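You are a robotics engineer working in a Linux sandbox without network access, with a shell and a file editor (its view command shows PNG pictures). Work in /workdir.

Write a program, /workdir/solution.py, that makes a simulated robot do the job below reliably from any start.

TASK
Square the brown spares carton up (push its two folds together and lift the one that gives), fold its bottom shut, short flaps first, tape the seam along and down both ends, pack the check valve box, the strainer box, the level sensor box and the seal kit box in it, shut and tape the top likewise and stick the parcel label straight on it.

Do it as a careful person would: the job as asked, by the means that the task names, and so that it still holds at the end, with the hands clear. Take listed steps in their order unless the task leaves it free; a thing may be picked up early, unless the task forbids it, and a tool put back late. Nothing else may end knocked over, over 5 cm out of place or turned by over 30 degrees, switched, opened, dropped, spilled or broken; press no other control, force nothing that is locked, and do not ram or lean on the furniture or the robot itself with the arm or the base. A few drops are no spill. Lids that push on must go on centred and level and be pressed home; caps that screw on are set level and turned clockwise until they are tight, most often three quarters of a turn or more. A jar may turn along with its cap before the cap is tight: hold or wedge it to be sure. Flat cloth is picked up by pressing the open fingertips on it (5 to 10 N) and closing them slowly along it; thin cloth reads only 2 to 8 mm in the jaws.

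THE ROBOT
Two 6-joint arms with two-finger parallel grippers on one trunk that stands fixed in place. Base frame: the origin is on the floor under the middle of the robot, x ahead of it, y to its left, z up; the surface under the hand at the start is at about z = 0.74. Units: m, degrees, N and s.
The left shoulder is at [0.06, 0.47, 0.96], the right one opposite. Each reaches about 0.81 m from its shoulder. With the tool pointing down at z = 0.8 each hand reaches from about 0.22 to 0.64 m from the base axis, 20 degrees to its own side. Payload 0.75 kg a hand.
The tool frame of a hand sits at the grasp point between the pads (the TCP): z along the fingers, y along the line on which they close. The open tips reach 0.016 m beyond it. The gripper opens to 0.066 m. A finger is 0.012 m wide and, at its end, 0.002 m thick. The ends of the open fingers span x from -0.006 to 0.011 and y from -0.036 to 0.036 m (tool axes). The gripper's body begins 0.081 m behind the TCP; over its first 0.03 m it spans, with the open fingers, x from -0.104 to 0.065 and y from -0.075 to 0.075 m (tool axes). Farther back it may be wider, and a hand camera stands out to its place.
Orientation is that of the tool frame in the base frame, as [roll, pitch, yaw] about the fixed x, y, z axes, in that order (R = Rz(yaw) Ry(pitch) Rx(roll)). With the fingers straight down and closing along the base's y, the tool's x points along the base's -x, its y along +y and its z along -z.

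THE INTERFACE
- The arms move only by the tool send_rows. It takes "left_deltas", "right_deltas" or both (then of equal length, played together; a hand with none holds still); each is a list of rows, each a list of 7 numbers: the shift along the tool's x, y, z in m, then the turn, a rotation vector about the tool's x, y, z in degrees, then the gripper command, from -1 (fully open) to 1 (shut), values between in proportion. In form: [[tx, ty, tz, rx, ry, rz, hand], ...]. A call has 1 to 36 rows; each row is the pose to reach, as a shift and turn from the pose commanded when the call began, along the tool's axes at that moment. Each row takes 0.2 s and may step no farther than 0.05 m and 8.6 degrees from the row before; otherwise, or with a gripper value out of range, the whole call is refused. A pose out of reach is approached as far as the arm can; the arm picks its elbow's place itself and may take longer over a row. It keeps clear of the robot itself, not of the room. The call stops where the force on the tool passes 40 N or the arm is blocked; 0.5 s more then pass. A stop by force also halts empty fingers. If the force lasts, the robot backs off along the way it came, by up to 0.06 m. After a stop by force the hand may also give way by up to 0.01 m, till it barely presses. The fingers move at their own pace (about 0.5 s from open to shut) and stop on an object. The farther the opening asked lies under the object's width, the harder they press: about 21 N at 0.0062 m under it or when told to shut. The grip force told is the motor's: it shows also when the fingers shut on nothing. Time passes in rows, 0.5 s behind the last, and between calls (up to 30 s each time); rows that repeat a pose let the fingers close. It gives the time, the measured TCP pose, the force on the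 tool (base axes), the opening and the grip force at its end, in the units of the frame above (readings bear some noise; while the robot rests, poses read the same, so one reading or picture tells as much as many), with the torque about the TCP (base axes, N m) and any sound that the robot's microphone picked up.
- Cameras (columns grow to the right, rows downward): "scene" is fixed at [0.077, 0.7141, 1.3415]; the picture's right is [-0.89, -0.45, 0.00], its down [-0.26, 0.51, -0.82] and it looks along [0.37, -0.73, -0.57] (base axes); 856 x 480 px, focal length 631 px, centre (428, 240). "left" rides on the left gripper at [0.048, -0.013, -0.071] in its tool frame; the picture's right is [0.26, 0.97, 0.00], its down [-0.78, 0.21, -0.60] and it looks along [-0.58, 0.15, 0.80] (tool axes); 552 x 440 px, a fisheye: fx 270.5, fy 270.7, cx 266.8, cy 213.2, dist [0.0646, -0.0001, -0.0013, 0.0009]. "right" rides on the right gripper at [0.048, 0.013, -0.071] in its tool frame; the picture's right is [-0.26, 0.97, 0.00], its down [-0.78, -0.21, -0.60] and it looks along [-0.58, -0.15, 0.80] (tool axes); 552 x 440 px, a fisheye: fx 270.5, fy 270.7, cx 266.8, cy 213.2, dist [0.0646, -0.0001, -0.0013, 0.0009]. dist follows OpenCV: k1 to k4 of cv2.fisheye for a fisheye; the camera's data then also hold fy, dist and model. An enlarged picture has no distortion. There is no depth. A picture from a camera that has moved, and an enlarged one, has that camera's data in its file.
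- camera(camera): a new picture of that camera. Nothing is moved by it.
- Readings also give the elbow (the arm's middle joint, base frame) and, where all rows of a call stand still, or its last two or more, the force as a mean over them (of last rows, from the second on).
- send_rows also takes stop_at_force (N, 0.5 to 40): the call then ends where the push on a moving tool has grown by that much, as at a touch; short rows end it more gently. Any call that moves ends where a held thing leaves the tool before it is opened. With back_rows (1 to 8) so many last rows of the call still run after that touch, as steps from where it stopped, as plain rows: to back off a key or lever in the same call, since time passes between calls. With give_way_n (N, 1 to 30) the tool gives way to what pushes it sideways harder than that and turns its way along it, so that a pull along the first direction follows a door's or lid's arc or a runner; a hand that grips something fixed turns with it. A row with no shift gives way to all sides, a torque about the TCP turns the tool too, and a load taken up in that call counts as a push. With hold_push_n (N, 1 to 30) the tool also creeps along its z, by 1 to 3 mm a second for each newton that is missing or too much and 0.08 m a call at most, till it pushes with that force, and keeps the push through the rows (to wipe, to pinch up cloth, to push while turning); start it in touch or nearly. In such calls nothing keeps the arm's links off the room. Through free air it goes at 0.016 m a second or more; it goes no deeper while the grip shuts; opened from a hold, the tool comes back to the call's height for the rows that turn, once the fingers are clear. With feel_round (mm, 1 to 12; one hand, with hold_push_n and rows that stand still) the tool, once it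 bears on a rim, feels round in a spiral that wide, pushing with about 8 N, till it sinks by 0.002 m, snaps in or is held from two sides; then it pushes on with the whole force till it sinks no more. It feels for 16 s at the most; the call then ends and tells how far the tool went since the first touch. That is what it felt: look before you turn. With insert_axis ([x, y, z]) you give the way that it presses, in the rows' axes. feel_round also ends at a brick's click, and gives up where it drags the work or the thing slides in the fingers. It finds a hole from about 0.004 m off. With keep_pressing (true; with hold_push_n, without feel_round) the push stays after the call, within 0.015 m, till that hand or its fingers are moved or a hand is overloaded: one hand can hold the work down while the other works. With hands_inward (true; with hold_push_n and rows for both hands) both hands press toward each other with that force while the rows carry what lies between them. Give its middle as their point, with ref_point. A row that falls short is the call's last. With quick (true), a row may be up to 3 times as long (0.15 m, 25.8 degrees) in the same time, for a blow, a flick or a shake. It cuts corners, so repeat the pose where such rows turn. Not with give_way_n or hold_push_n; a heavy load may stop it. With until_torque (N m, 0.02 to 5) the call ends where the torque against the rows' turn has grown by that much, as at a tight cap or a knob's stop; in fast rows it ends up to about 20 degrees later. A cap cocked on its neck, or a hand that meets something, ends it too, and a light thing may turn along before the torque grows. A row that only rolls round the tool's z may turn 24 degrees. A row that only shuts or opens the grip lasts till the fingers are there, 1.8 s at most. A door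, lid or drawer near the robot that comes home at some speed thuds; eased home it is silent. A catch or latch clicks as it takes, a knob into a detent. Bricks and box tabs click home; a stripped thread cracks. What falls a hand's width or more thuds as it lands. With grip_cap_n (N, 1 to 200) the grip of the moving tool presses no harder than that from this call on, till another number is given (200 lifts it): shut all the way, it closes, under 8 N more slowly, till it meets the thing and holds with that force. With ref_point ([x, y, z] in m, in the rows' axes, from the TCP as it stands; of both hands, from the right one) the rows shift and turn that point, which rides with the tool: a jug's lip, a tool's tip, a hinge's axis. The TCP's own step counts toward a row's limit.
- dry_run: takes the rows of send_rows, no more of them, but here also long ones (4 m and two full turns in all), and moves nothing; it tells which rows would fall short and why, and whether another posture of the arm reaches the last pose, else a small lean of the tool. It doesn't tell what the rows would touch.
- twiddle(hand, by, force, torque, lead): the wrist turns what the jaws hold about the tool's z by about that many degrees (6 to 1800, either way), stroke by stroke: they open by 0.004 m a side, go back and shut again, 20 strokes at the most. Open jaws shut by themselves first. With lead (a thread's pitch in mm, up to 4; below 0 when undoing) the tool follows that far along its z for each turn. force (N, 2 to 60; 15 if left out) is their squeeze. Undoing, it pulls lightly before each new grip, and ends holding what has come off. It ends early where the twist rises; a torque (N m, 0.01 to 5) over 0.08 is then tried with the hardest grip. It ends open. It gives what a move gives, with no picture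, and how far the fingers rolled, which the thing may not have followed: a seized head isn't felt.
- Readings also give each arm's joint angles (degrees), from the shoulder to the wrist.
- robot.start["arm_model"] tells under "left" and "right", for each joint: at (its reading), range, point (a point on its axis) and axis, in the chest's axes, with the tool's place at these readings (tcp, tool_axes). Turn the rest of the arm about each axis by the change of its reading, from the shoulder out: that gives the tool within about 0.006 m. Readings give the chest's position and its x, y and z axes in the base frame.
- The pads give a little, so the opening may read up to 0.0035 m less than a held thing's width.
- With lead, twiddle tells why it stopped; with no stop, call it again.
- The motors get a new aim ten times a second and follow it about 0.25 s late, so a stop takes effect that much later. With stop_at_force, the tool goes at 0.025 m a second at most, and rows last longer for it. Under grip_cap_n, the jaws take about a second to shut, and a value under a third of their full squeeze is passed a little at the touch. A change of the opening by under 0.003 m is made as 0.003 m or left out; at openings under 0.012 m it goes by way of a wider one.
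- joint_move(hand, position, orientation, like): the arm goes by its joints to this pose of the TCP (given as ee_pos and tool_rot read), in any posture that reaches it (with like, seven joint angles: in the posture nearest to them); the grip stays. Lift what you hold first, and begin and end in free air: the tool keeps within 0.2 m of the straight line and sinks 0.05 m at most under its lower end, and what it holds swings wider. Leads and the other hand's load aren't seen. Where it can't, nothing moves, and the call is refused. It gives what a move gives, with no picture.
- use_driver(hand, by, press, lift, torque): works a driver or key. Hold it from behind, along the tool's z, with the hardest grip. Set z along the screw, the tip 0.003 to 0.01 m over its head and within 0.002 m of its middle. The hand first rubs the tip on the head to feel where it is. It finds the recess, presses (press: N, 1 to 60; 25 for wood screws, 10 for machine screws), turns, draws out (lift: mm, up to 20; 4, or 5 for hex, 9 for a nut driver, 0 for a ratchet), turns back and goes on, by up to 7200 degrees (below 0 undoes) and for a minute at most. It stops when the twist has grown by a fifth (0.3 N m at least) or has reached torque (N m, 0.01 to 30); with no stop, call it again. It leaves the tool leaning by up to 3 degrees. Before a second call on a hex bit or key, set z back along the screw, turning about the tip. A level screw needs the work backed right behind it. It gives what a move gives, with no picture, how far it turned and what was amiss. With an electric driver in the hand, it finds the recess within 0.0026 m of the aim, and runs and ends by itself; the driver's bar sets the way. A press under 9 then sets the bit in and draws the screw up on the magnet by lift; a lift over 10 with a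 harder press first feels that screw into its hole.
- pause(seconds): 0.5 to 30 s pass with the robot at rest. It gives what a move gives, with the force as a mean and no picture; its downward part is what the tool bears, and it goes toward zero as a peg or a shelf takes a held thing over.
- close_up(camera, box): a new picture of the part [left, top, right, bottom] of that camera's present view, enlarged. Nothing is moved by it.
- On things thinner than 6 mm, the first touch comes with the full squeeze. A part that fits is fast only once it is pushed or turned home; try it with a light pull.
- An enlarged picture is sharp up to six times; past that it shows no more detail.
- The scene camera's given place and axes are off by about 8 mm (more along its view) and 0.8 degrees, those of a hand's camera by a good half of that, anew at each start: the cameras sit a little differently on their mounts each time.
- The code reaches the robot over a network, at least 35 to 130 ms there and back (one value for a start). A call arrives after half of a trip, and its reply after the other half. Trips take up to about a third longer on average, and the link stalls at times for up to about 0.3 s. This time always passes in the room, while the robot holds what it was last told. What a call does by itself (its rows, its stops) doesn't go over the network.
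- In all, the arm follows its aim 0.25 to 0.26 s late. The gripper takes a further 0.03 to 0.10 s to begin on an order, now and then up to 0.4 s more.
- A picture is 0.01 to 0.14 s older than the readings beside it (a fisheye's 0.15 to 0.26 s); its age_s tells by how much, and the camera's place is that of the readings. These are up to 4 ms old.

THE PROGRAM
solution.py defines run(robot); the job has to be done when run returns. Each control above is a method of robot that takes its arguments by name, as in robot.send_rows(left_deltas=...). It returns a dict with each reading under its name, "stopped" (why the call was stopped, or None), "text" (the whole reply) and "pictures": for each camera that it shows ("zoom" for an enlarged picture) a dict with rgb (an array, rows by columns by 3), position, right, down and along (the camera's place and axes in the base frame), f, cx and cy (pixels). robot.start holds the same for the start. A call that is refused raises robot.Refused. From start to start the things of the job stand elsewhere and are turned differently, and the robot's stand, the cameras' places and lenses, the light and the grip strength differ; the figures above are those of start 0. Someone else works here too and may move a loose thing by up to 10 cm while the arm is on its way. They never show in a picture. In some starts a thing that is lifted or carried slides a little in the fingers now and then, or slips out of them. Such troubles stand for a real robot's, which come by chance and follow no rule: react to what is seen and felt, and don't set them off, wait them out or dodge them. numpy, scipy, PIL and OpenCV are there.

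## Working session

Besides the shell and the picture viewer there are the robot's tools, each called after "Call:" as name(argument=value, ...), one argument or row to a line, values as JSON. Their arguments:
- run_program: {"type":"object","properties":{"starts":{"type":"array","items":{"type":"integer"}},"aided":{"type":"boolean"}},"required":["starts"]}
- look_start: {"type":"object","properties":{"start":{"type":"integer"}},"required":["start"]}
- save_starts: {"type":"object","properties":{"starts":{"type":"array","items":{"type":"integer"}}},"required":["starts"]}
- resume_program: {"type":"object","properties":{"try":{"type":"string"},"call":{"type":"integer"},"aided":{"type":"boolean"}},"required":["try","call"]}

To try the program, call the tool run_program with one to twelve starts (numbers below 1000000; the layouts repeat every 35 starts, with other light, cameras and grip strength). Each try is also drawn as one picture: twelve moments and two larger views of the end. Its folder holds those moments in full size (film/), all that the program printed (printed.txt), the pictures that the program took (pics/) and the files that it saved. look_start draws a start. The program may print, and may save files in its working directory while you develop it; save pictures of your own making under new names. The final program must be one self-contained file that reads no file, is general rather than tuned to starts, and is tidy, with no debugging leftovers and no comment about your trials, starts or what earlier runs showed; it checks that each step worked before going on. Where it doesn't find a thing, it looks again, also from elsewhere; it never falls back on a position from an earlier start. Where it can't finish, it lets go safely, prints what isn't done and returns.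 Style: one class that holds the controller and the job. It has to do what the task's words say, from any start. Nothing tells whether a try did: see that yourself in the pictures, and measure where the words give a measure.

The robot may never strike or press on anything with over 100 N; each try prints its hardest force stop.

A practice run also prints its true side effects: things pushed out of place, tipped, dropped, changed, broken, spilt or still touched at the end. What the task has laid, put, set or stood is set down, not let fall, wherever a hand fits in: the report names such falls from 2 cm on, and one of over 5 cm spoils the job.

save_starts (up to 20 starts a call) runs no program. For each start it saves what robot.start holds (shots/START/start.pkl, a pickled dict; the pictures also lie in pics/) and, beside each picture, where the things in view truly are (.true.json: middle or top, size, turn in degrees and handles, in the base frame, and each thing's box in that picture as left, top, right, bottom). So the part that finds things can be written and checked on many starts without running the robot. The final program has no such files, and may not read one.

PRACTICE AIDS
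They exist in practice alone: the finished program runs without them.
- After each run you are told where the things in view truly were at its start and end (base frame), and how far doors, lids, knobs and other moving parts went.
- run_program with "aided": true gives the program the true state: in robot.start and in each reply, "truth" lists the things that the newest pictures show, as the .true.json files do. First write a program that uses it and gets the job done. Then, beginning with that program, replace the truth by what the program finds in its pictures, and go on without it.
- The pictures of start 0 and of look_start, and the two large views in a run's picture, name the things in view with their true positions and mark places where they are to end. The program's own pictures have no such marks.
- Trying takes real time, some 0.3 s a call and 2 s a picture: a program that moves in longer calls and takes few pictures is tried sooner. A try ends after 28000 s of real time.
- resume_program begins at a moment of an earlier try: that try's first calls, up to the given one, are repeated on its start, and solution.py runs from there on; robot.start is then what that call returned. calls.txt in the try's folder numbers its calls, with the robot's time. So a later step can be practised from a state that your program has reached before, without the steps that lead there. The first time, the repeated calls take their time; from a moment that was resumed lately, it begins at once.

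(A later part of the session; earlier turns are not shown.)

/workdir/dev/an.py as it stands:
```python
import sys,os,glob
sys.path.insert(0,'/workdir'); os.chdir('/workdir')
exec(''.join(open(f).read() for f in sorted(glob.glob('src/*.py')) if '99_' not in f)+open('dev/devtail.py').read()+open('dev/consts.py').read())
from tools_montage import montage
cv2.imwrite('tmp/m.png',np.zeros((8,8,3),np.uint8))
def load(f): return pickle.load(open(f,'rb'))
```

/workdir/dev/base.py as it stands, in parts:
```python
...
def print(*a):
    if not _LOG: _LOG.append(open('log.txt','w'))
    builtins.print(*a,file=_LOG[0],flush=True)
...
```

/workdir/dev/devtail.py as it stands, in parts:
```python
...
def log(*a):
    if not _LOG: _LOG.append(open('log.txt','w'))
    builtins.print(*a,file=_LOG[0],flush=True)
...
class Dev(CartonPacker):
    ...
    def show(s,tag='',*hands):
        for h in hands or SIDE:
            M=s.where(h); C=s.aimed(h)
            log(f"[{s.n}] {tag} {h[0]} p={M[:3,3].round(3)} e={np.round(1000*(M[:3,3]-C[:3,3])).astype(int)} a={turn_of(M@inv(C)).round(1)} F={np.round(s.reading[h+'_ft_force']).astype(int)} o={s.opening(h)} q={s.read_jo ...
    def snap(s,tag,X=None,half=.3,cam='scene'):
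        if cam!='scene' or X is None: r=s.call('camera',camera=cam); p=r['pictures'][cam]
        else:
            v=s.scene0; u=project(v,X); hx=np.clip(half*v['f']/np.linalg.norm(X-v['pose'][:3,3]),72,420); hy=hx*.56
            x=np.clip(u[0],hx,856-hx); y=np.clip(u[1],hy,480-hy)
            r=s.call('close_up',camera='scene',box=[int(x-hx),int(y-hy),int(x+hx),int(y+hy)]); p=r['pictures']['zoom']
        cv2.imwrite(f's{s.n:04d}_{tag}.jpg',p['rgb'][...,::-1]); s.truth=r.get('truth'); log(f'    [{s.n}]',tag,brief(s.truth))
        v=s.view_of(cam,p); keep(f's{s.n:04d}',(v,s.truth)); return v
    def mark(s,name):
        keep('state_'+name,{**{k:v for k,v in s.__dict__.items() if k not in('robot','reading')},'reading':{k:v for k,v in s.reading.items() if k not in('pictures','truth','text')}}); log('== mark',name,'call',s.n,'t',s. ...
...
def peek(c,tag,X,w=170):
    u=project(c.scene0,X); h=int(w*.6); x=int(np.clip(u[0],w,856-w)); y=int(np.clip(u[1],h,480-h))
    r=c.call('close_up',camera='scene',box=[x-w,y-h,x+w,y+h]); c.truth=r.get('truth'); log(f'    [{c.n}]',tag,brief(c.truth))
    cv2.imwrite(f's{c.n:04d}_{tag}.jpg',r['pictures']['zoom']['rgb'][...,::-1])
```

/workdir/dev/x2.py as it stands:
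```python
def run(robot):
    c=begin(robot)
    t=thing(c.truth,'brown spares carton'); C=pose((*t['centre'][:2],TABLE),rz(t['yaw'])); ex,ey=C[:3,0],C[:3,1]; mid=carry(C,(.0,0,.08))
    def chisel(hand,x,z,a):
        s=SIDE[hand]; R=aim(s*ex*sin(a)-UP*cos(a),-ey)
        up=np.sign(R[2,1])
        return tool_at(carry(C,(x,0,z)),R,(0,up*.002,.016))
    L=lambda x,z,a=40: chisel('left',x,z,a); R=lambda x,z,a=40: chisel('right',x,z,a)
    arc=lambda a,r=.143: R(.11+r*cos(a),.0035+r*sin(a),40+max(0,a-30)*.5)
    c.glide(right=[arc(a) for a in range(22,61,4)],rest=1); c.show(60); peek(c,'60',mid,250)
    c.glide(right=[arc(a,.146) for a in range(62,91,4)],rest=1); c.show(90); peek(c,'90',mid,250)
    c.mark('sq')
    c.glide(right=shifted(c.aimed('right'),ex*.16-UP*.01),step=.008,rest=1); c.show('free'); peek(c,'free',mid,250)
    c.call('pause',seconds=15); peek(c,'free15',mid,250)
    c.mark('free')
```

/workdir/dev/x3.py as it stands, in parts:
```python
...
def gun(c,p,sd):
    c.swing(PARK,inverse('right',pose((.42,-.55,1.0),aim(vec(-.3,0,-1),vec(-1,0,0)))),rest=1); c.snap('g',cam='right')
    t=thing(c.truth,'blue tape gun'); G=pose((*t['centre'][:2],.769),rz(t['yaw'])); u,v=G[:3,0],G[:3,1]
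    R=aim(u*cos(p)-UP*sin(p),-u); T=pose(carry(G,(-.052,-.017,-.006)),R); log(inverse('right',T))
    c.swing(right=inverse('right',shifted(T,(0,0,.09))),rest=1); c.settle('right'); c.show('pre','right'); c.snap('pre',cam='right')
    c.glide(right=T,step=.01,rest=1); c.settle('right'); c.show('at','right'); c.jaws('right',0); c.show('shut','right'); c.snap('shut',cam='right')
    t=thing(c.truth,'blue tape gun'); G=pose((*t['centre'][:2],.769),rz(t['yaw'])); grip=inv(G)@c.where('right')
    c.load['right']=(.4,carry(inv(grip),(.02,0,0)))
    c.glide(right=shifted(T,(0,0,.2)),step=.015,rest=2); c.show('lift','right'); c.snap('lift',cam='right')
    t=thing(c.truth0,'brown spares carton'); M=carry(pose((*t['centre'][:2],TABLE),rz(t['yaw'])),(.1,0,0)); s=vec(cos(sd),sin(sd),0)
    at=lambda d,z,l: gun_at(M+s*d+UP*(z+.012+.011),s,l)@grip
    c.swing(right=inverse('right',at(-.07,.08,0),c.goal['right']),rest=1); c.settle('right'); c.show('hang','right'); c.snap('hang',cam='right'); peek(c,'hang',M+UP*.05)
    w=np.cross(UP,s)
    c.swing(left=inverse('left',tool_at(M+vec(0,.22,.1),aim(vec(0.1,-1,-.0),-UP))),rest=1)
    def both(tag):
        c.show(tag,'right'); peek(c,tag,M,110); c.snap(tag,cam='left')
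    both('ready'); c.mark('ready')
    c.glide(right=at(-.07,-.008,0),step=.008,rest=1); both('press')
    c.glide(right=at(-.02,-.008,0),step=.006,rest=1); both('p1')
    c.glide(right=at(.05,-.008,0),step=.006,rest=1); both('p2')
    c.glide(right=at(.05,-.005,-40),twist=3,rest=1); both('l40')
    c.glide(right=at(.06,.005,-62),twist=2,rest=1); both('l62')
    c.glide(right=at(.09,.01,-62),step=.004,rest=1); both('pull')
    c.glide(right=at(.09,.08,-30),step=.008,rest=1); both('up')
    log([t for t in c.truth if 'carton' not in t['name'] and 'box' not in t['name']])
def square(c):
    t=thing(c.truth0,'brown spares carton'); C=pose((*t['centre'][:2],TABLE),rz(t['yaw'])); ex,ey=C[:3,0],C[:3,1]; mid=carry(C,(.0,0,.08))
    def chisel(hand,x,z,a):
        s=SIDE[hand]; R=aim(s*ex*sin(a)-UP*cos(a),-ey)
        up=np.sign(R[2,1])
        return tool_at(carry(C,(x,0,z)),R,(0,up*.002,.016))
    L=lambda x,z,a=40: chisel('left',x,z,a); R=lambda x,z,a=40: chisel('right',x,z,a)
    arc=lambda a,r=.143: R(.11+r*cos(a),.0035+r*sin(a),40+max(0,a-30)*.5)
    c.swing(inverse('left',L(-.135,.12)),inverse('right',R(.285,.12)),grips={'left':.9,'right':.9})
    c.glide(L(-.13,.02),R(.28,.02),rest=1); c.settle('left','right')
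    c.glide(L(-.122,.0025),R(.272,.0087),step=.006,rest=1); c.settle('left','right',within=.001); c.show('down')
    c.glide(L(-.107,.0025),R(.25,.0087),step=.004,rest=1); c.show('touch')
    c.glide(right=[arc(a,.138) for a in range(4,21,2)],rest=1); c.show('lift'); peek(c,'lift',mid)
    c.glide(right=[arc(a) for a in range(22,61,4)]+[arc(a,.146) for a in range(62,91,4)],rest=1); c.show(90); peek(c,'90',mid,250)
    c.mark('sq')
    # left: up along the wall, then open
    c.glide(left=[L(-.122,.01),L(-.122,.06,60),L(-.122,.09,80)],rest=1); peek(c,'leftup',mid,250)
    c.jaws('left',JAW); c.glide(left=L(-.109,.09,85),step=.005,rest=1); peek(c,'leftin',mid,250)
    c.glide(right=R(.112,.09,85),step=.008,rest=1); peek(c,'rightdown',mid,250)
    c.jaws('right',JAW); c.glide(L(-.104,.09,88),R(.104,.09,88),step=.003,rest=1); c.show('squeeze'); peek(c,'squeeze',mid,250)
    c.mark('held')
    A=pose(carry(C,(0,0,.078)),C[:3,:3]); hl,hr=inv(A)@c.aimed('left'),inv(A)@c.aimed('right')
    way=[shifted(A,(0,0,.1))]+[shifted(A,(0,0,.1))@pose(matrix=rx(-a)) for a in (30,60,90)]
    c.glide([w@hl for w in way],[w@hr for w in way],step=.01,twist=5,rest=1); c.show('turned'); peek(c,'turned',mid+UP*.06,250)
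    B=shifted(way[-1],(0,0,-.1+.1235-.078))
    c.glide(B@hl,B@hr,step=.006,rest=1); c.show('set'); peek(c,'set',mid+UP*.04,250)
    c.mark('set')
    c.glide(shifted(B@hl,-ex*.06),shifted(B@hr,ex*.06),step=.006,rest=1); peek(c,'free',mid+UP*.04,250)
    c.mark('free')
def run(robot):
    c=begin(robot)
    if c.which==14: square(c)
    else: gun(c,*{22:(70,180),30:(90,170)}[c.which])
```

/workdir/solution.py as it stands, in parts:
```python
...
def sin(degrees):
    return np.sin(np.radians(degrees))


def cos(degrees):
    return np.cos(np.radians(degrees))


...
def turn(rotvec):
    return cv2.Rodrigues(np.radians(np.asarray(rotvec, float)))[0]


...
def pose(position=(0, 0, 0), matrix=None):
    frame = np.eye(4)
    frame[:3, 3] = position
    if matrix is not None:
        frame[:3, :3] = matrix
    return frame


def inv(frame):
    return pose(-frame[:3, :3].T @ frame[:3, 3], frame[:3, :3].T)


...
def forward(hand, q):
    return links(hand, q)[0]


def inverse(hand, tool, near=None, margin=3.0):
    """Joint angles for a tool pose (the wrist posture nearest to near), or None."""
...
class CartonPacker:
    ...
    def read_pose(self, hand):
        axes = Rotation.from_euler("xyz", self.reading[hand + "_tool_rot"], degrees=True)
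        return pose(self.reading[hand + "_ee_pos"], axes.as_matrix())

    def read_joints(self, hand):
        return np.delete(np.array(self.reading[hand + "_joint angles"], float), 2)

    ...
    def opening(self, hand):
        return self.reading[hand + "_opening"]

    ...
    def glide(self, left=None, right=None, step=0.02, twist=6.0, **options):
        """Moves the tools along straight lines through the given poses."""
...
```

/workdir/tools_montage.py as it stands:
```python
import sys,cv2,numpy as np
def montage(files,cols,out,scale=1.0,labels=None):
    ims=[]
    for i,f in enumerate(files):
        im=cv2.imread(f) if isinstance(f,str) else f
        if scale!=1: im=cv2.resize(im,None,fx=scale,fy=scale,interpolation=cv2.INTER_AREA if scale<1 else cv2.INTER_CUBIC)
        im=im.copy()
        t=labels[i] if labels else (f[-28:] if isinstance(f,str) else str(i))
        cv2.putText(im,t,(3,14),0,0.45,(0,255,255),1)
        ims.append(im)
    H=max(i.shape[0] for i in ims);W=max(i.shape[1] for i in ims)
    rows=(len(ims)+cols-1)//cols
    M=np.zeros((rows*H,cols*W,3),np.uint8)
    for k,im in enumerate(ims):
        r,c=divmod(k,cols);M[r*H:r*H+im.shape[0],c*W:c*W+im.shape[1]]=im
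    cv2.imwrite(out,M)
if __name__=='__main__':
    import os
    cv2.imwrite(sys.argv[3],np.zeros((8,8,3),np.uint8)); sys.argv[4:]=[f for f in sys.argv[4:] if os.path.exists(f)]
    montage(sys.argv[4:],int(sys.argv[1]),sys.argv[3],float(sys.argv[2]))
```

View /workdir/tmp/m.png

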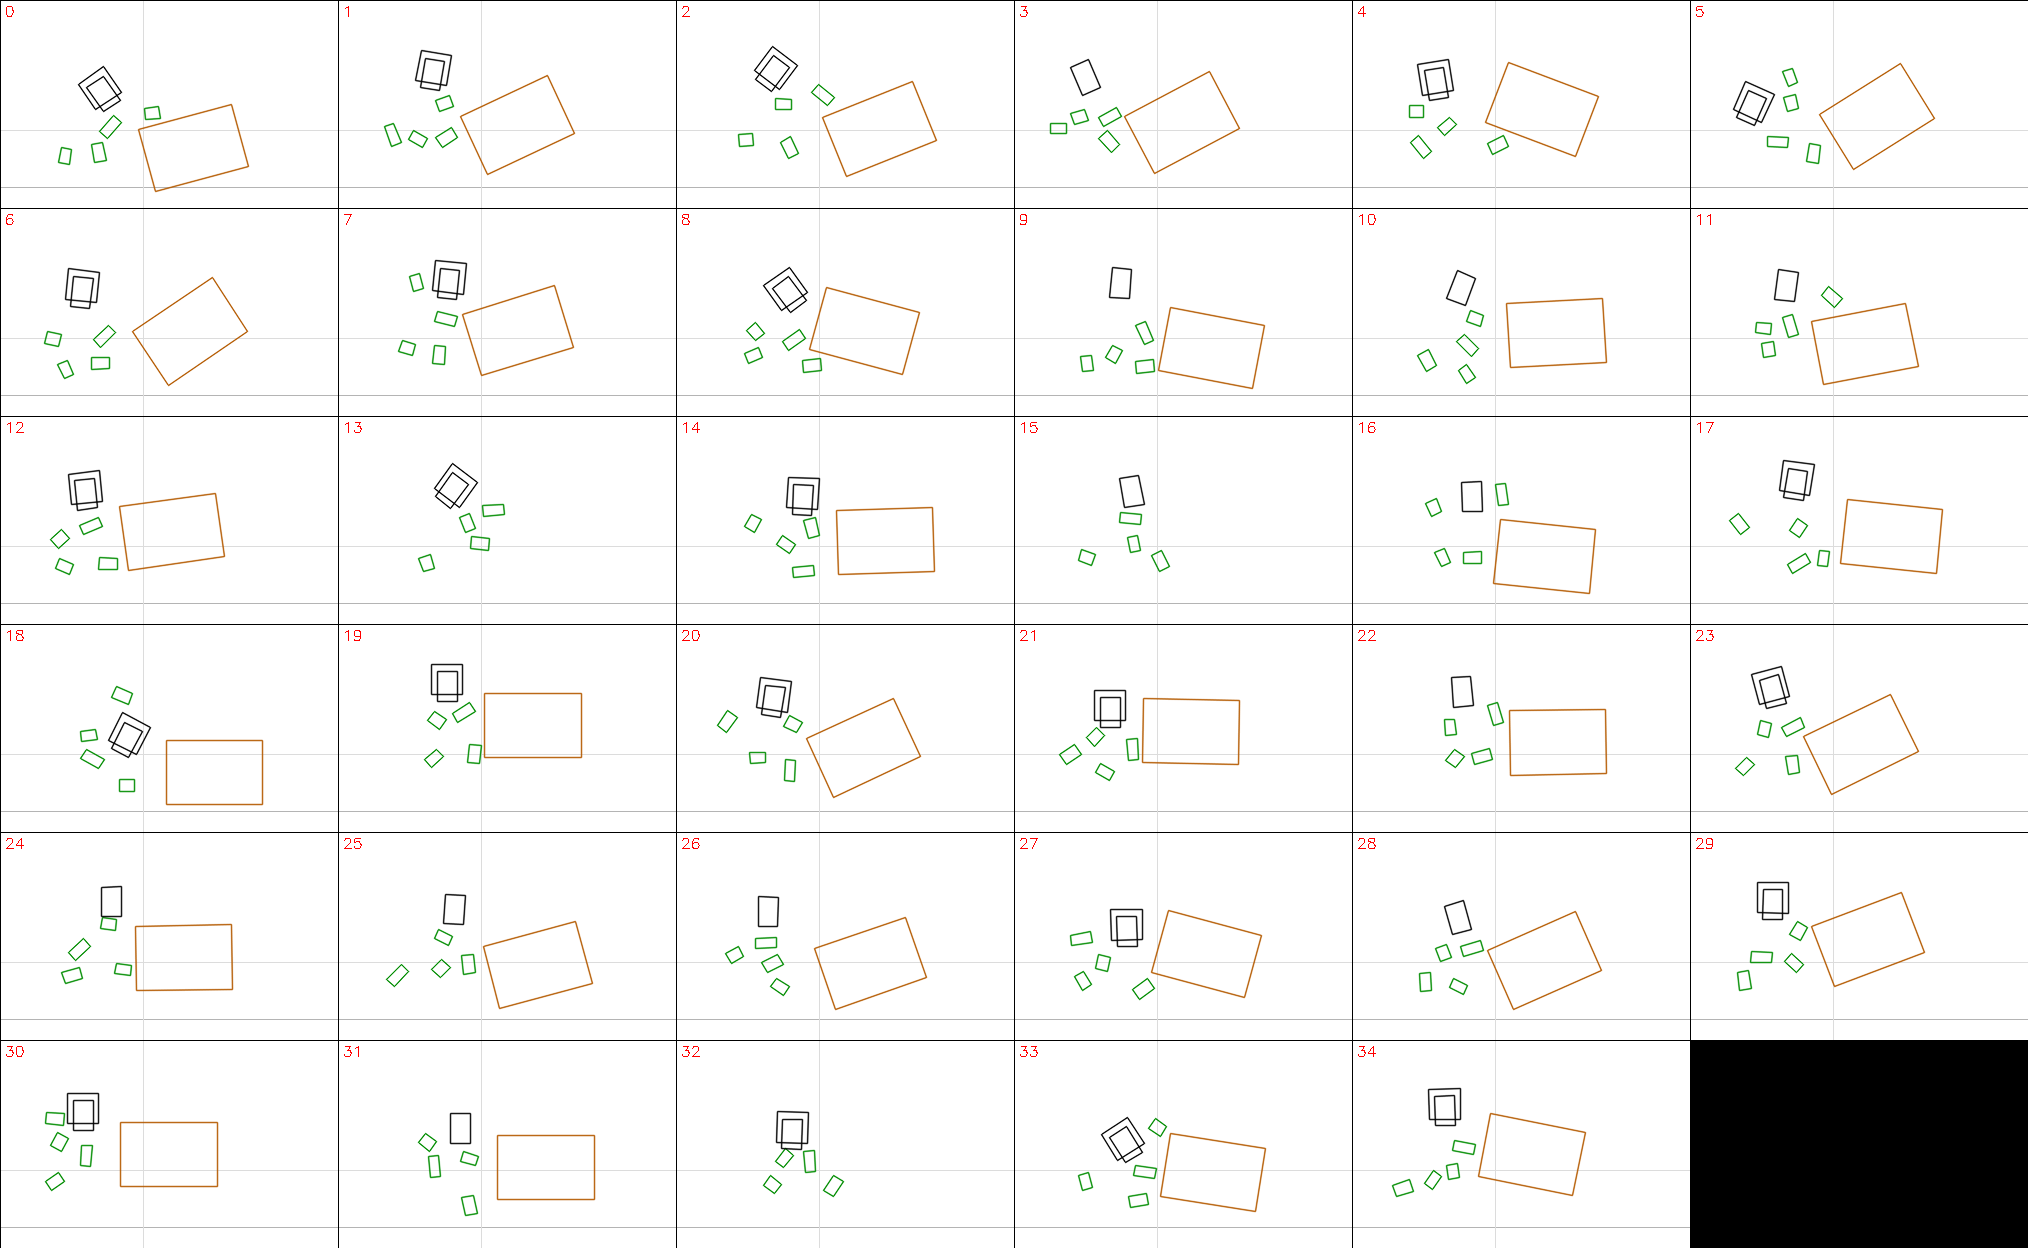

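```bash
cd /workdir
echo "PARK=vec(-15,-10,80,0,90,0)" >> dev/devtail.py
cat > dev/mock.py <<'E'
# offline kinematic stand-in: python3 dev/mock.py START...   (runs solution.py in tmp/mock)
import sys,os,pickle,glob,json,runpy,signal,numpy as np,traceback
from scipy.spatial.transform import Rotation
os.chdir('/workdir'); S=runpy.run_path('solution.py'); g=S['run'].__globals__; forward,inverse,pose,turn,inv=[g[k] for k in 'forward inverse pose turn inv'.split()]
class Refused(Exception): pass
class Mock:
    Refused=Refused
    def __init__(s,k):
        st=pickle.load(open(f'/workdir/shots/{k}/start.pkl','rb')); s.pics={c:st[c] for c in('scene','left','right')} if 'scene' in st else st['pictures']
        tr={}
        for f in glob.glob(f'/workdir/shots/{k}/**/*.true.json',recursive=True):
            d=json.load(open(f)); d=d if isinstance(d,list) else d['things']
            for t in d: tr[t['name']]=t
        tr.setdefault('blue tape gun',dict(name='blue tape gun',centre={22:[.611,-.48,.769],14:[.493,-.593,.769]}.get(k,[.52,-.5,.769]),yaw={22:28}.get(k,12),tilt=0))
        s.truth=list(tr.values()); s.r={k:v for k,v in st.items() if k not in s.pics}; s.t=0; s.rows=0
        s.q={h:np.delete(np.array(st[h+'_joint angles'],float),2) for h in('left','right')}; s.cmd={h:forward(h,s.q[h]) for h in s.q}; s.o={h:.066 for h in s.q}
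        s.start=s.rep(pictures=s.pics,truth=s.truth)
    def rep(s,**kw):
        r=dict(s.r); r.update(stopped=None,time_s=s.t,text='')
        for h,q in s.q.items():
            T=forward(h,q); r[h+'_ee_pos']=T[:3,3].tolist(); r[h+'_tool_rot']=Rotation.from_matrix(T[:3,:3]).as_euler('xyz',degrees=True).tolist(); r[h+'_joint angles']=np.insert(q,2,0).tolist(); r[h+'_opening']=s.o[h]
        r.update(kw); return r
    def send_rows(s,left_deltas=None,right_deltas=None,**kw):
        for h,rows in(('left',left_deltas),('right',right_deltas)):
            if not rows: continue
            assert 1<=len(rows)<=36; base=prev=s.cmd[h]
            for r in rows:
                T=base@pose(r[:3],turn(r[3:6])); d=inv(prev)@T
                if np.linalg.norm(d[:3,3])>.05 or np.linalg.norm(g['turn_of'](d))>8.6: raise Refused(f'row too long {h}')
                q=inverse(h,T,s.q[h],0)
                if q is None: print('  mock: unreachable',h,T[:3,3].round(3))
                else: s.q[h]=q
                prev=T; s.o[h]=(1-r[6])*.033
            s.cmd[h]=prev; n=len(rows)
        s.t+=.2*n+.6; return s.rep()
    def joint_move(s,hand,position,orientation,like=None):
        T=pose(position,Rotation.from_euler('xyz',orientation,degrees=True).as_matrix()); s.q[hand]=inverse(hand,T,np.delete(np.array(like),2),0); s.cmd[hand]=T; s.t+=1; return s.rep()
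    def camera(s,camera): return s.rep(pictures={camera:s.pics[camera]},truth=s.truth)
    def close_up(s,camera,box): return s.rep(pictures={'zoom':s.pics[camera]},truth=s.truth)
    def pause(s,seconds): s.t+=seconds; return s.rep()
os.makedirs('tmp/mock',exist_ok=True); os.chdir('tmp/mock')
for k in map(int,sys.argv[1:]):
    m=Mock(k)
    try: S['run'](m); print(k,'ok t=%.0f'%m.t)
    except Exception: print(k,'FAILED',''.join(traceback.format_exc().splitlines(True)[-7:]))
E
python3 - <<'E'
s=open('/workdir/dev/x3.py').read()
a=s.index("    c.glide(right=[arc(a) for a in range(22,61,4)]"); b=s.index("def run(robot)")
s=s[:a]+'''    c.glide(right=[arc(a) for a in range(22,61,4)],rest=1)
    lw=lambda a,r,t: L(-.11+r*cos(a)-.006*sin(a),.0035+r*sin(a)+.006*cos(a),t)
    c.glide(left=[L(-.118,.012),lw(64,.07,45)],rest=1); peek(c,'60',mid,250)
    A=range(64,91,4); c.glide([lw(a,.07,55) for a in A],[arc(a,.146) for a in A],rest=1); c.show(90); peek(c,'90',mid,250)
    c.mark('sq')
    ar=lambda a: R(.11+.148*cos(a),.0035+.148*sin(a),70)
    for top in (105,112,119,126):
        A=np.linspace(90,top,6); c.glide([lw(a,.07,55) for a in A],[ar(a) for a in A],step=.006,rest=2); c.show(top); peek(c,f'o{top}',mid,250)
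        A=np.linspace(top,90,6); c.glide([lw(a+3,.07,55) for a in A],[ar(a) for a in A],step=.006,rest=1)
        A=np.linspace(90,66,6); c.glide(right=[ar(a) for a in A],step=.006,rest=3); peek(c,f'r{top}',mid,250)
        c.glide(right=[ar(a) for a in A[::-1]],step=.006)
'''+s[b:]
open('/workdir/dev/x3.py','w').write(s)
E
./mk dev/x3.py; timeout 200 python3 dev/mock.py 14 22 30
```

```text
14 ok t=87
22 FAILED           ~~~^^^^^^^^^^^^^^^^^^^^^^^^^^^^^^^^^^^^^^^
  File "solution.py", line 485, in gun
    c.glide(right=at(.06,.005,-62),twist=2,rest=1); both('l62')
    ~~~~~~~^^^^^^^^^^^^^^^^^^^^^^^^^^^^^^^^^^^^^^^
  File "solution.py", line 340, in glide
    raise Trouble(f"the {hand} hand cannot reach {way[leg + 1][:3, 3].round(3)}")
<run_path>.Trouble: the right hand cannot reach [ 0.572 -0.261  0.829]

30 ok t=56
```

```bash
cd /workdir; sed -i 's/22:(70,180),30:(90,170)/22:(70,125),30:(90,135)/' dev/x3.py; ./mk dev/x3.py; timeout 200 python3 dev/mock.py 22 30
```

```text
22 ok t=60
30 FAILED           ~~~^^^^^^^^^^^^^^^^^^^^^^^^^^^^^^^^^^^^^^^
  File "solution.py", line 483, in gun
    c.glide(right=at(.05,-.008,0),step=.006,rest=1); both('p2')
    ~~~~~~~^^^^^^^^^^^^^^^^^^^^^^^^^^^^^^^^^^^^^^^^
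  File "solution.py", line 340, in glide
    raise Trouble(f"the {hand} hand cannot reach {way[leg + 1][:3, 3].round(3)}")
<run_path>.Trouble: the right hand cannot reach [ 0.452 -0.11   0.948]
```

```bash
cd /workdir; sed -i 's/R=aim(u\*cos(p)-UP\*sin(p),-u); T=/R=aim(u*cos(p)-UP*sin(p),-u if p<90 else u); T=/' dev/x3.py; ./mk dev/x3.py; timeout 200 python3 dev/mock.py 30; grep -h " r p=" tmp/mock/log.txt | cut -c1-40,75-140
```

```text
30 ok t=61
[6] pre r p=[ 0.473 -0.527  0.854] e=[0 0] o=0.066 q=[ -8  20 103   2  55 163]
[8] at r p=[ 0.473 -0.527  0.764] e=[0 0] o=0.066 q=[ -8  31 106   2  41 163]
[9] shut r p=[ 0.473 -0.527  0.764] e=[0 0] o=0.0 q=[ -8  31 106   2  41 163]
[11] lift r p=[ 0.475 -0.527  0.982] e=[  0  0] o=0.0 q=[ -8  10  92   2  74 163]
[14] hang r p=[ 0.537 -0.194  1.038] e=[  0] o=0.0 q=[ 22  14 118 -32 -48  27]
[17] ready r p=[ 0.537 -0.194  1.038] e=0  0] o=0.0 q=[ 22  14 118 -32 -48  27]
[20] press r p=[ 0.537 -0.195  0.951] e=0  0] o=0.0 q=[ 22  26 120 -26 -60  18]
[23] p1 r p=[ 0.501 -0.159  0.968] e=[ 00  0] o=0.0 q=[ 29  23 123 -17 -61  12]
[26] p2 r p=[ 0.452 -0.11   0.967] e=[ 00  0] o=0.0 q=[ 41  21 126  -3 -61   5]
[29] l40 r p=[ 0.537 -0.193  0.889] e=[  0  0] o=0.0 q=[ 22  37 118 -24 -69  53]
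[32] l62 r p=[ 0.556 -0.212  0.834] e=[  0  0] o=0.0 q=[ 18  48 112 -27 -73  75]
[35] pull r p=[ 0.536 -0.188  0.856] e=[  0  0] o=0.0 q=[ 23  44 115 -22 -74  72]
[38] up r p=[ 0.488 -0.148  1.012] e=[-10  0] o=0.0 q=[ 32  15 124 -15 -53  43]
```

Call:
run_program(
  starts=[14,22,30],
  aided=true,
)

```text
start 14: the program ran to its end; ended at 86 s after 39 calls; force stops 0; side effects: pk carton left is still touched; picture: runs/016_start14/film.png
truly, at the start (base frame, m): brown spares carton middle [0.417, -0.181, 0.742], turned -88.0 degrees; check valve box middle [0.47, 0.027, 0.757], turned -165.0 degrees; brown spares carton inside top [0.375, -0.183, 0.818], turned -88.0 degrees; strainer box middle [0.405, 0.126, 0.76], turned 55.0 degrees; level sensor box middle [0.302, 0.059, 0.755], turned 96.0 degrees; seal kit box middle [0.488, 0.253, 0.754], turned 151.0 degrees; parcel label middle [0.577, 0.062, 0.815], turned -93.0 degrees; brown spares carton left bottom flap middle [0.333, -0.149, 0.748], turned to 0.0 degrees (shut 90.0, open 0.0); brown spares carton left wall middle [0.415, -0.146, 0.748], turned to 2.0 degrees (shut 90.0, open 0.0); brown spares carton front bottom flap middle [0.33, -0.185, 0.742], turned to 0.0 degrees (shut 90.0, open 0.0); brown spares carton left top flap middle [0.498, -0.143, 0.748], turned to 0.0 degrees (shut 90.0, open 0.0); brown spares carton front top flap middle [0.503, -0.178, 0.742], turned to 0.0 degrees (shut 90.0, open 0.0); brown spares carton back bottom flap middle [0.336, -0.334, 0.751], turned to 0.0 degrees (shut 90.0, open 0.0); brown spares carton back wall middle [0.422, -0.331, 0.751], turned to 178.0 degrees (shut 90.0, open 0.0); brown spares carton back top flap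 middle [0.508, -0.328, 0.751], turned to 0.0 degrees (shut 90.0, open 0.0); label feeder middle [0.603, 0.061, 0.777], turned -93.0 degrees
truly, at the end (base frame, m): brown spares carton middle [0.412, -0.087, 0.742], turned -88.0 degrees; check valve box middle [0.471, 0.052, 0.757], turned 179.0 degrees; brown spares carton inside top [0.37, -0.088, 0.818], turned -88.0 degrees; strainer box middle [0.405, 0.126, 0.76], turned 55.0 degrees; level sensor box middle [0.303, 0.065, 0.755], turned 93.0 degrees; seal kit box middle [0.488, 0.253, 0.754], turned 151.0 degrees; parcel label middle [0.577, 0.062, 0.815], turned -93.0 degrees; brown spares carton left wall middle [0.41, -0.037, 0.79], turned to 36.3 degrees (shut 90.0, open 0.0); brown spares carton left bottom flap middle [0.328, -0.039, 0.79], turned to 0.0 degrees (shut 90.0, open 0.0); brown spares carton left top flap middle [0.493, -0.034, 0.79], turned to 0.0 degrees (shut 90.0, open 0.0); brown spares carton back wall middle [0.415, -0.208, 0.834], turned to 143.7 degrees (shut 90.0, open 0.0); brown spares carton right wall middle [0.416, -0.259, 0.787], turned to 36.3 degrees (shut 90.0, open 0.0); brown spares carton front bottom flap middle [0.325, -0.09, 0.742], turned to 0.0 degrees (shut 90.0, open 0.0); brown spares carton front top flap middle [0.498, -0.085, 0.742], turned to 0.1 degrees (shut 90.0, open 0.0); brown spares carton right top flap middle [0.499, -0.256, 0.787], turned to -0.0 degrees (shut 90.0, open 0.0); brown spares carton right bottom flap middle [0.334, -0.261, 0.787], turned to -0.0 degrees (shut 90.0, open 0.0)
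truly, parts that move: brown spares carton left bottom flap turns from 90 (shut) to 0 (open) degrees: 0 at the start, 0 to 0 on the way, 0 at the end; brown spares carton left wall turns from 90 (shut) to 0 (open) degrees: 2 at the start, 2 to 108.5 on the way, 36.3 at the end; brown spares carton front bottom flap turns from 90 (shut) to 0 (open) degrees: 0 at the start, 0 to 0 on the way, 0 at the end; brown spares carton left top flap turns from 90 (shut) to 0 (open) degrees: 0 at the start, 0 to 0 on the way, 0 at the end; brown spares carton front top flap turns from 90 (shut) to 0 (open) degrees: 0 at the start, 0 to 0.1 on the way, 0.1 at the end; brown spares carton back bottom flap turns from 90 (shut) to 0 (open) degrees: 0 at the start, 0 to 0 on the way, 0 at the end; brown spares carton back wall turns from 90 (shut) to 0 (open) degrees: 178 at the start, 71.5 to 178 on the way, 143.7 at the end; brown spares carton back top flap turns from 90 (shut) to 0 (open) degrees: 0 at the start, 0 to 0 on the way, 0 at the end

start 22: the program ran to its end; ended at 61 s after 43 calls; force stops 0; side effects: pk gun is still touched; picture: runs/016_start22/film.png
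truly, at the start (base frame, m): brown spares carton middle [0.444, -0.166, 0.742], turned -89.0 degrees; check valve box middle [0.391, 0.05, 0.757], turned 105.0 degrees; brown spares carton inside top [0.402, -0.167, 0.818], turned -89.0 degrees; strainer box middle [0.503, 0.172, 0.76], turned -176.0 degrees; level sensor box middle [0.554, -0.001, 0.755], turned -164.0 degrees; seal kit box middle [0.383, 0.154, 0.754], turned -39.0 degrees; parcel label middle [0.639, 0.126, 0.815], turned -85.0 degrees; brown spares carton left bottom flap middle [0.361, -0.132, 0.748], turned to 0.0 degrees (shut 90.0, open 0.0); brown spares carton front bottom flap middle [0.357, -0.167, 0.742], turned to 0.0 degrees (shut 90.0, open 0.0); brown spares carton left wall middle [0.443, -0.131, 0.748], turned to 2.0 degrees (shut 90.0, open 0.0); brown spares carton back bottom flap middle [0.359, -0.317, 0.751], turned to 0.0 degrees (shut 90.0, open 0.0); brown spares carton back wall middle [0.445, -0.316, 0.751], turned to 178.0 degrees (shut 90.0, open 0.0); brown spares carton left top flap middle [0.526, -0.13, 0.748], turned to 0.0 degrees (shut 90.0, open 0.0); brown spares carton right bottom flap middle [0.363, -0.352, 0.744], turned to -0.0 degrees (shut 90.0, open 0.0); brown spares carton front top flap middle [0.53, -0.165, 0.742], turned to 0.0 degrees (shut 90.0, open 0.0); brown spares carton right wall middle [0.446, -0.351, 0.744], turned to 2.0 degrees (shut 90.0, open 0.0)
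truly, at the end (base frame, m): brown spares carton middle [0.439, -0.164, 0.742], turned -90.0 degrees; check valve box middle [0.391, 0.05, 0.757], turned 105.0 degrees; brown spares carton inside top [0.397, -0.164, 0.818], turned -90.0 degrees; strainer box middle [0.503, 0.172, 0.76], turned -176.0 degrees; level sensor box middle [0.554, -0.001, 0.755], turned -164.0 degrees; seal kit box middle [0.383, 0.154, 0.754], turned -39.0 degrees; parcel label middle [0.639, 0.126, 0.815], turned -85.0 degrees; blue tape gun middle [0.479, -0.272, 0.938], turned 90.0 degrees; brown spares carton left wall middle [0.439, -0.129, 0.748], turned to 2.0 degrees (shut 90.0, open 0.0); brown spares carton left top flap middle [0.521, -0.13, 0.748], turned to 0.0 degrees (shut 90.0, open 0.0); brown spares carton left bottom flap middle [0.357, -0.129, 0.748], turned to 0.0 degrees (shut 90.0, open 0.0); brown spares carton front top flap middle [0.525, -0.165, 0.742], turned to 0.1 degrees (shut 90.0, open 0.0); brown spares carton front bottom flap middle [0.353, -0.164, 0.742], turned to 0.0 degrees (shut 90.0, open 0.0); brown spares carton back wall middle [0.438, -0.314, 0.751], turned to 178.0 degrees (shut 90.0, open 0.0); brown spares carton back top flap middle [0.525, -0.315, 0.751], turned to 0.3 degrees (shut 90.0, open 0.0); brown spares carton right wall middle [0.438, -0.35, 0.744], turned to 2.0 degrees (shut 90.0, open 0.0)
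truly, parts that move: brown spares carton left bottom flap turns from 90 (shut) to 0 (open) degrees: 0 at the start, 0 to 0 on the way, 0 at the end; brown spares carton front bottom flap turns from 90 (shut) to 0 (open) degrees: 0 at the start, 0 to 0 on the way, 0 at the end; brown spares carton left wall turns from 90 (shut) to 0 (open) degrees: 2 at the start, 2 to 2 on the way, 2 at the end; brown spares carton back bottom flap turns from 90 (shut) to 0 (open) degrees: 0 at the start, 0 to 0 on the way, 0 at the end; brown spares carton back wall turns from 90 (shut) to 0 (open) degrees: 178 at the start, 178 to 178 on the way, 178 at the end; brown spares carton left top flap turns from 90 (shut) to 0 (open) degrees: 0 at the start, 0 to 0 on the way, 0 at the end; brown spares carton right bottom flap turns from 90 (shut) to 0 (open) degrees: -0 at the start, -0 to -0 on the way, -0 at the end; brown spares carton front top flap turns from 90 (shut) to 0 (open) degrees: 0 at the start, 0 to 0.1 on the way, 0.1 at the end

start 30: the program crashed; ended at 7 s after 4 calls; force stops 0; side effects: none; picture: runs/016_start30/film.png
truly, at the start (base frame, m): brown spares carton middle [0.46, -0.025, 0.742], turned -90.0 degrees; check valve box middle [0.597, 0.34, 0.757], turned -95.0 degrees; brown spares carton inside top [0.418, -0.025, 0.818], turned -90.0 degrees; strainer box middle [0.355, 0.339, 0.76], turned 125.0 degrees; level sensor box middle [0.454, 0.218, 0.755], turned -4.0 degrees; seal kit box middle [0.508, 0.321, 0.754], turned -29.0 degrees; parcel label middle [0.61, 0.23, 0.815], turned -90.0 degrees; brown spares carton front bottom flap middle [0.374, -0.025, 0.742], turned to 0.0 degrees (shut 90.0, open 0.0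); brown spares carton left bottom flap middle [0.378, 0.01, 0.748], turned to 0.0 degrees (shut 90.0, open 0.0); brown spares carton back bottom flap middle [0.374, -0.175, 0.751], turned to 0.0 degrees (shut 90.0, open 0.0); brown spares carton left wall middle [0.46, 0.01, 0.748], turned to 2.0 degrees (shut 90.0, open 0.0); brown spares carton back wall middle [0.46, -0.175, 0.751], turned to 178.0 degrees (shut 90.0, open 0.0); brown spares carton left top flap middle [0.542, 0.01, 0.748], turned to 0.0 degrees (shut 90.0, open 0.0); brown spares carton front top flap middle [0.546, -0.025, 0.742], turned to 0.0 degrees (shut 90.0, open 0.0); brown spares carton back top flap middle [0.546, -0.175, 0.751], turned to 0.0 degrees (shut 90.0, open 0.0); label feeder middle [0.636, 0.23, 0.777], turned -90.0 degrees
truly, at the end (base frame, m): brown spares carton middle [0.46, -0.025, 0.742], turned -90.0 degrees; check valve box middle [0.597, 0.34, 0.757], turned -95.0 degrees; brown spares carton inside top [0.418, -0.025, 0.818], turned -90.0 degrees; strainer box middle [0.355, 0.339, 0.76], turned 125.0 degrees; level sensor box middle [0.454, 0.218, 0.755], turned -4.0 degrees; seal kit box middle [0.508, 0.321, 0.754], turned -29.0 degrees; parcel label middle [0.61, 0.23, 0.815], turned -90.0 degrees; blue tape gun middle [0.479, -0.416, 0.769], turned 10.0 degrees; brown spares carton right wall middle [0.46, -0.21, 0.744], turned to 2.0 degrees (shut 90.0, open 0.0); brown spares carton right bottom flap middle [0.378, -0.21, 0.744], turned to -0.0 degrees (shut 90.0, open 0.0); brown spares carton back wall middle [0.46, -0.175, 0.751], turned to 178.0 degrees (shut 90.0, open 0.0)
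truly, parts that move: brown spares carton front bottom flap turns from 90 (shut) to 0 (open) degrees: 0 at the start, 0 to 0 on the way, 0 at the end; brown spares carton left bottom flap turns from 90 (shut) to 0 (open) degrees: 0 at the start, 0 to 0 on the way, 0 at the end; brown spares carton back bottom flap turns from 90 (shut) to 0 (open) degrees: 0 at the start, 0 to 0 on the way, 0 at the end; brown spares carton left wall turns from 90 (shut) to 0 (open) degrees: 2 at the start, 2 to 2 on the way, 2 at the end; brown spares carton back wall turns from 90 (shut) to 0 (open) degrees: 178 at the start, 178 to 178 on the way, 178 at the end; brown spares carton left top flap turns from 90 (shut) to 0 (open) degrees: 0 at the start, 0 to 0 on the way, 0 at the end; brown spares carton front top flap turns from 90 (shut) to 0 (open) degrees: 0 at the start, 0 to 0 on the way, 0 at the end; brown spares carton back top flap turns from 90 (shut) to 0 (open) degrees: 0 at the start, 0 to 0 on the way, 0 at the end
Traceback (most recent call last):
  File "solution.py", line 516, in run
    else: gun(c,*{22:(70,125),30:(90,135)}[c.which])
          ~~~^^^^^^^^^^^^^^^^^^^^^^^^^^^^^^^^^^^^^^^
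  File "solution.py", line 468, in gun
    c.swing(right=inverse('right',shifted(T,(0,0,.09))),rest=1); c.settle('right'); c.show('pre','right'); c.snap('pre',cam='right')
    ~~~~~~~^^^^^^^^^^^^^^^^^^^^^^^^^^^^^^^^^^^^^^^^^^^^^^^^^^^^
  File "solution.py", line 355, in swing
    return self.follow(paths, **options)
           ~~~~~~~~~~~^^^^^^^^^^^^^^^^^^
  File "solution.py", line 296, in follow
    count = max(len(path) for path in paths.values()) + rest
            ~~~^^^^^^^^^^^^^^^^^^^^^^^^^^^^^^^^^^^^^^
ValueError: max() iterable argument is empty
```

```bash
cd /workdir; cat > lg <<'E'
#!/bin/bash
# compact log of a run dir
cut -c1-${2:-200} runs/$1/log.txt | sed -E 's/[a-z]*f=-?0( |$)//g; s/bw=[0-9]+ //; s/ \(the readings.*//'
E
chmod +x lg; for s in 14 22 30; do ./lg 016_start$s | grep -v " l p="; done; python3 tools_montage.py 6 0.55 tmp/m.png runs/016_start30/s*.jpg
```

```text
[7] down r p=[ 0.427 -0.464  0.76 ] e=[0 0 0] a=[-0.1 -0.2  0.2] F=[ 3 -2  4] o=0.0032 q=[-19  37 110  46  61 -54]
[8] touch r p=[ 0.426 -0.448  0.757] e=[ 0 -6 -3] a=[-0.4  0.1 -0.3] F=[ 12 -10  -8] o=0.0024 q=[-17  37 111  48  59 -53]
[9] lift r p=[ 0.427 -0.443  0.799] e=[  1 -11  -2] a=[-0.7 -0.3 -1.1] F=[ 12 -13  -9] o=0.0013 q=[-16  30 113  46  61 -48]
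    [10] lift C=[0.418, -0.177, 0.749] yaw -88.0 tilt 4 lw=9 
    [13] 60 C=[0.424, -0.19, 0.773] yaw -89.0 tilt 16 lw=77 rw=77
[14] 90 r p=[ 0.423 -0.313  0.894] e=[ 1 -1  1] a=[ 0.  -0.3 -0.4] F=[ 2 -2  6] o=0.0039 q=[ -5  26 116  73  79 -52]
    [15] 90 C=[0.417, -0.17, 0.774] yaw -87.0 tilt 17 lw=99 rw=99
== mark sq call 15 t 22.2 wall 19
[16] 105 r p=[ 0.422 -0.269  0.895] e=[2 0 5] a=[ 0.4 -0.4 -0. ] F=[ 2 -2  9] o=0.0043 q=[  1  27 116  79  76 -52]
    [17] o105 C=[0.416, -0.152, 0.772] yaw -87.0 tilt 16 lw=108 rw=108
    [20] r105 C=[0.416, -0.159, 0.742] yaw -89.0 tilt 0 lw=50 rw=50
[22] 112 r p=[ 0.418 -0.252  0.886] e=[-2 -1  2] a=[0.1 0.4 0. ] F=[-6 -2  6] o=0.0032 q=[  4  28 116  81  74 -53]
    [23] o112 C=[0.414, -0.128, 0.742] yaw -89.0 tilt 0 lw=46 rw=46
    [26] r112 C=[0.414, -0.128, 0.742] yaw -89.0 tilt 0 lw=46 rw=46
[28] 119 r p=[ 0.416 -0.236  0.876] e=[-3 -1  0] a=[ 0.1  0.6 -0. ] F=[-10  -3   6] o=0.0032 q=[  7  29 116  84  73 -54]
    [29] o119 C=[0.412, -0.106, 0.742] yaw -89.0 tilt 0 lw=43 rw=43
    [32] r119 C=[0.412, -0.106, 0.742] yaw -89.0 tilt 0 lw=43 rw=43
[34] 126 r p=[ 0.417 -0.221  0.867] e=[-2 -1  0] a=[ 0.1  0.4 -0.2] F=[-11  -4   7] o=0.0032 q=[  9  31 116  86  71 -55]
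    [35] o126 C=[0.412, -0.083, 0.742] yaw -89.0 tilt 0 lw=39 rw=39
    [38] r126 C=[0.412, -0.087, 0.742] yaw -88.0 tilt 0 lw=36 rw=36
    [4] g C=[0.444, -0.166, 0.742] yaw -89.0 tilt 0 gun=[0.611, -0.48, 0.769] y28.0 t0 rw=2
[-10.2108  39.6937  92.5232  22.3182  33.8555 -55.3164]
[8] pre r p=[ 0.572 -0.52   0.85 ] e=[-1 -1 -3] a=[0.1 0.1 0.1] F=[ 5 -1  4] o=0.066 q=[-10  29  91  17  44 -45]
    [9] pre C=[0.444, -0.166, 0.742] yaw -89.0 tilt 0 gun=[0.611, -0.48, 0.769] y28.0 t0 rw=2
[10] at r p=[ 0.572 -0.521  0.762] e=[-1 -1 -1] a=[ 0.1  0.  -0.3] F=[2 0 4] o=0.066 q=[-10  39  93  22  33 -51]
[11] shut r p=[ 0.571 -0.521  0.76 ] e=[-2 -1 -3] a=[ 0.1  0.3 -0.2] F=[-5  1  3] o=0.0216 q=[-10  39  93  22  33 -51]
    [12] shut C=[0.444, -0.166, 0.742] yaw -89.0 tilt 0 gun=[0.611, -0.48, 0.769] y28.0 t0 rw=2
[13] lift r p=[ 0.569 -0.52   0.954] e=[-4  0 -9] a=[0.2 0.9 0.3] F=[ -1   1 -13] o=0.0216 q=[-10  22  83  14  61 -40]
    [14] lift C=[0.444, -0.166, 0.742] yaw -89.0 tilt 0 gun=[0.607, -0.48, 0.934] y28.0 t22 rw=2
[16] hang r p=[ 0.512 -0.345  1.038] e=[-1  1 -1] a=[ 0.1  0.3 -0.2] F=[17 -1 -6] o=0.0216 q=[  4  -4 126 104  30  66]
    [17] hang C=[0.444, -0.166, 0.742] yaw -89.0 tilt 0 gun=[0.537, -0.348, 0.984] y36.0 t111 lw=2 rw=2
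    [18] hang C=[0.444, -0.166, 0.742] yaw -89.0 tilt 0 gun=[0.537, -0.348, 0.984] y36.0 t111 rw=2
[20] ready r p=[ 0.51  -0.345  1.038] e=[-2  0 -1] a=[ 0.   0.3 -0.3] F=[11  0 -7] o=0.0216 q=[  4  -4 126 104  29  66]
    [21] ready C=[0.444, -0.166, 0.742] yaw -89.0 tilt 0 gun=[0.535, -0.348, 0.984] y36.0 t111 lw=2
    [22] ready C=[0.444, -0.166, 0.742] yaw -89.0 tilt 0 gun=[0.535, -0.348, 0.984] y36.0 t111 lw=2
== mark ready call 22 t 37.3 wall 37
[23] press r p=[ 0.512 -0.344  0.955] e=[0 1 4] a=[ 0.4 -0.2 -0.1] F=[2 2 5] o=0.0216 q=[  4   8 132 128  38  37]
    [24] press C=[0.444, -0.166, 0.742] yaw -89.0 tilt 0 gun=[0.538, -0.347, 0.901] y36.0 t111 lw=2 
    [25] press C=[0.444, -0.166, 0.742] yaw -89.0 tilt 0 gun=[0.538, -0.347, 0.901] y36.0 t111 lw=2 
[26] p1 r p=[ 0.485 -0.305  0.955] e=[1 0 5] a=[ 0.3 -0.4 -0.3] F=[ 13   1 -10] o=0.0216 q=[ 12   4 136 142  35  28]
    [27] p1 C=[0.444, -0.166, 0.742] yaw -89.0 tilt 0 gun=[0.511, -0.309, 0.901] y35.0 t111 lw=2 rw=2
    [28] p1 C=[0.444, -0.166, 0.742] yaw -89.0 tilt 0 gun=[0.511, -0.308, 0.901] y35.0 t111 lw=2 rw=2
[29] p2 r p=[ 0.444 -0.249  0.954] e=[ 0 -2  4] a=[ 0.5 -0.5 -0.3] F=[12  4 -7] o=0.0216 q=[ 27   2 141 166  33  13]
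    [30] p2 C=[0.444, -0.166, 0.742] yaw -89.0 tilt 0 gun=[0.47, -0.252, 0.9] y36.0 t112 lw=2
    [31] p2 C=[0.444, -0.166, 0.742] yaw -89.0 tilt 0 gun=[0.47, -0.252, 0.9] y36.0 t112 lw=2
[32] l40 r p=[ 0.512 -0.344  0.893] e=[0 0 6] a=[ 0.6 -0.4 -0.3] F=[-10   2   7] o=0.0216 q=[ -3  24 128 119  58  71]
    [33] l40 C=[0.444, -0.166, 0.746] yaw -89.0 tilt 2 gun=[0.516, -0.314, 0.842] y93.0 t107 lw=2 rw=2
    [34] l40 C=[0.444, -0.166, 0.746] yaw -89.0 tilt 2 gun=[0.516, -0.314, 0.842] y93.0 t107 lw=2 rw=2
[35] l62 r p=[ 0.544 -0.383  0.866] e=[ 18 -17  36] a=[ 2.3 -3.5 -3.9] F=[-5 -4 26] o=0.0221 q=[-10  38 118 117  72  88]
    [36] l62 C=[0.444, -0.166, 0.745] yaw -89.0 tilt 2 gun=[0.538, -0.339, 0.83] y103.0 t99 lw=2 rw=2
    [37] l62 C=[0.444, -0.166, 0.745] yaw -89.0 tilt 2 gun=[0.538, -0.339, 0.83] y103.0 t99 lw=2 rw=2
[38] pull r p=[ 0.525 -0.352  0.867] e=[ 16 -11  32] a=[ 2.1 -3.6 -2.6] F=[12 -7  8] o=0.0223 q=[ -6  36 122 120  72  85]
    [39] pull C=[0.444, -0.166, 0.745] yaw -89.0 tilt 2 gun=[0.518, -0.308, 0.831] y104.0 t100 lw=2 rw=2
    [40] pull C=[0.444, -0.166, 0.745] yaw -89.0 tilt 2 gun=[0.518, -0.308, 0.831] y104.0 t100 lw=2 rw=2
[41] up r p=[ 0.471 -0.291  0.994] e=[-3  0 -2] a=[-0.6  0.1 -0. ] F=[ 4  0 -9] o=0.0216 q=[  9   0 134 118  39  78]
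    [42] up C=[0.439, -0.164, 0.742] yaw -90.0 tilt 0 gun=[0.479, -0.272, 0.938] y90.0 t106 lw=2 rw=2
    [43] up C=[0.439, -0.164, 0.742] yaw -90.0 tilt 0 gun=[0.479, -0.272, 0.938] y90.0 t106 lw=2 rw=2
[{'name': 'parcel label', 'centre': [0.639, 0.126, 0.815], 'size': [0.076, 0.114, 0.0], 'yaw': -85.0, 'tilt': 0, 'foot_top_z': [0.814, 0.816]}, {'name': 'blue tape gun', 'centre': [0.479, -0.272, 0.93
    [4] g C=[0.46, -0.025, 0.742] yaw -90.0 tilt 0 gun=[0.479, -0.416, 0.769] y10.0 t0 rw=2
None
```

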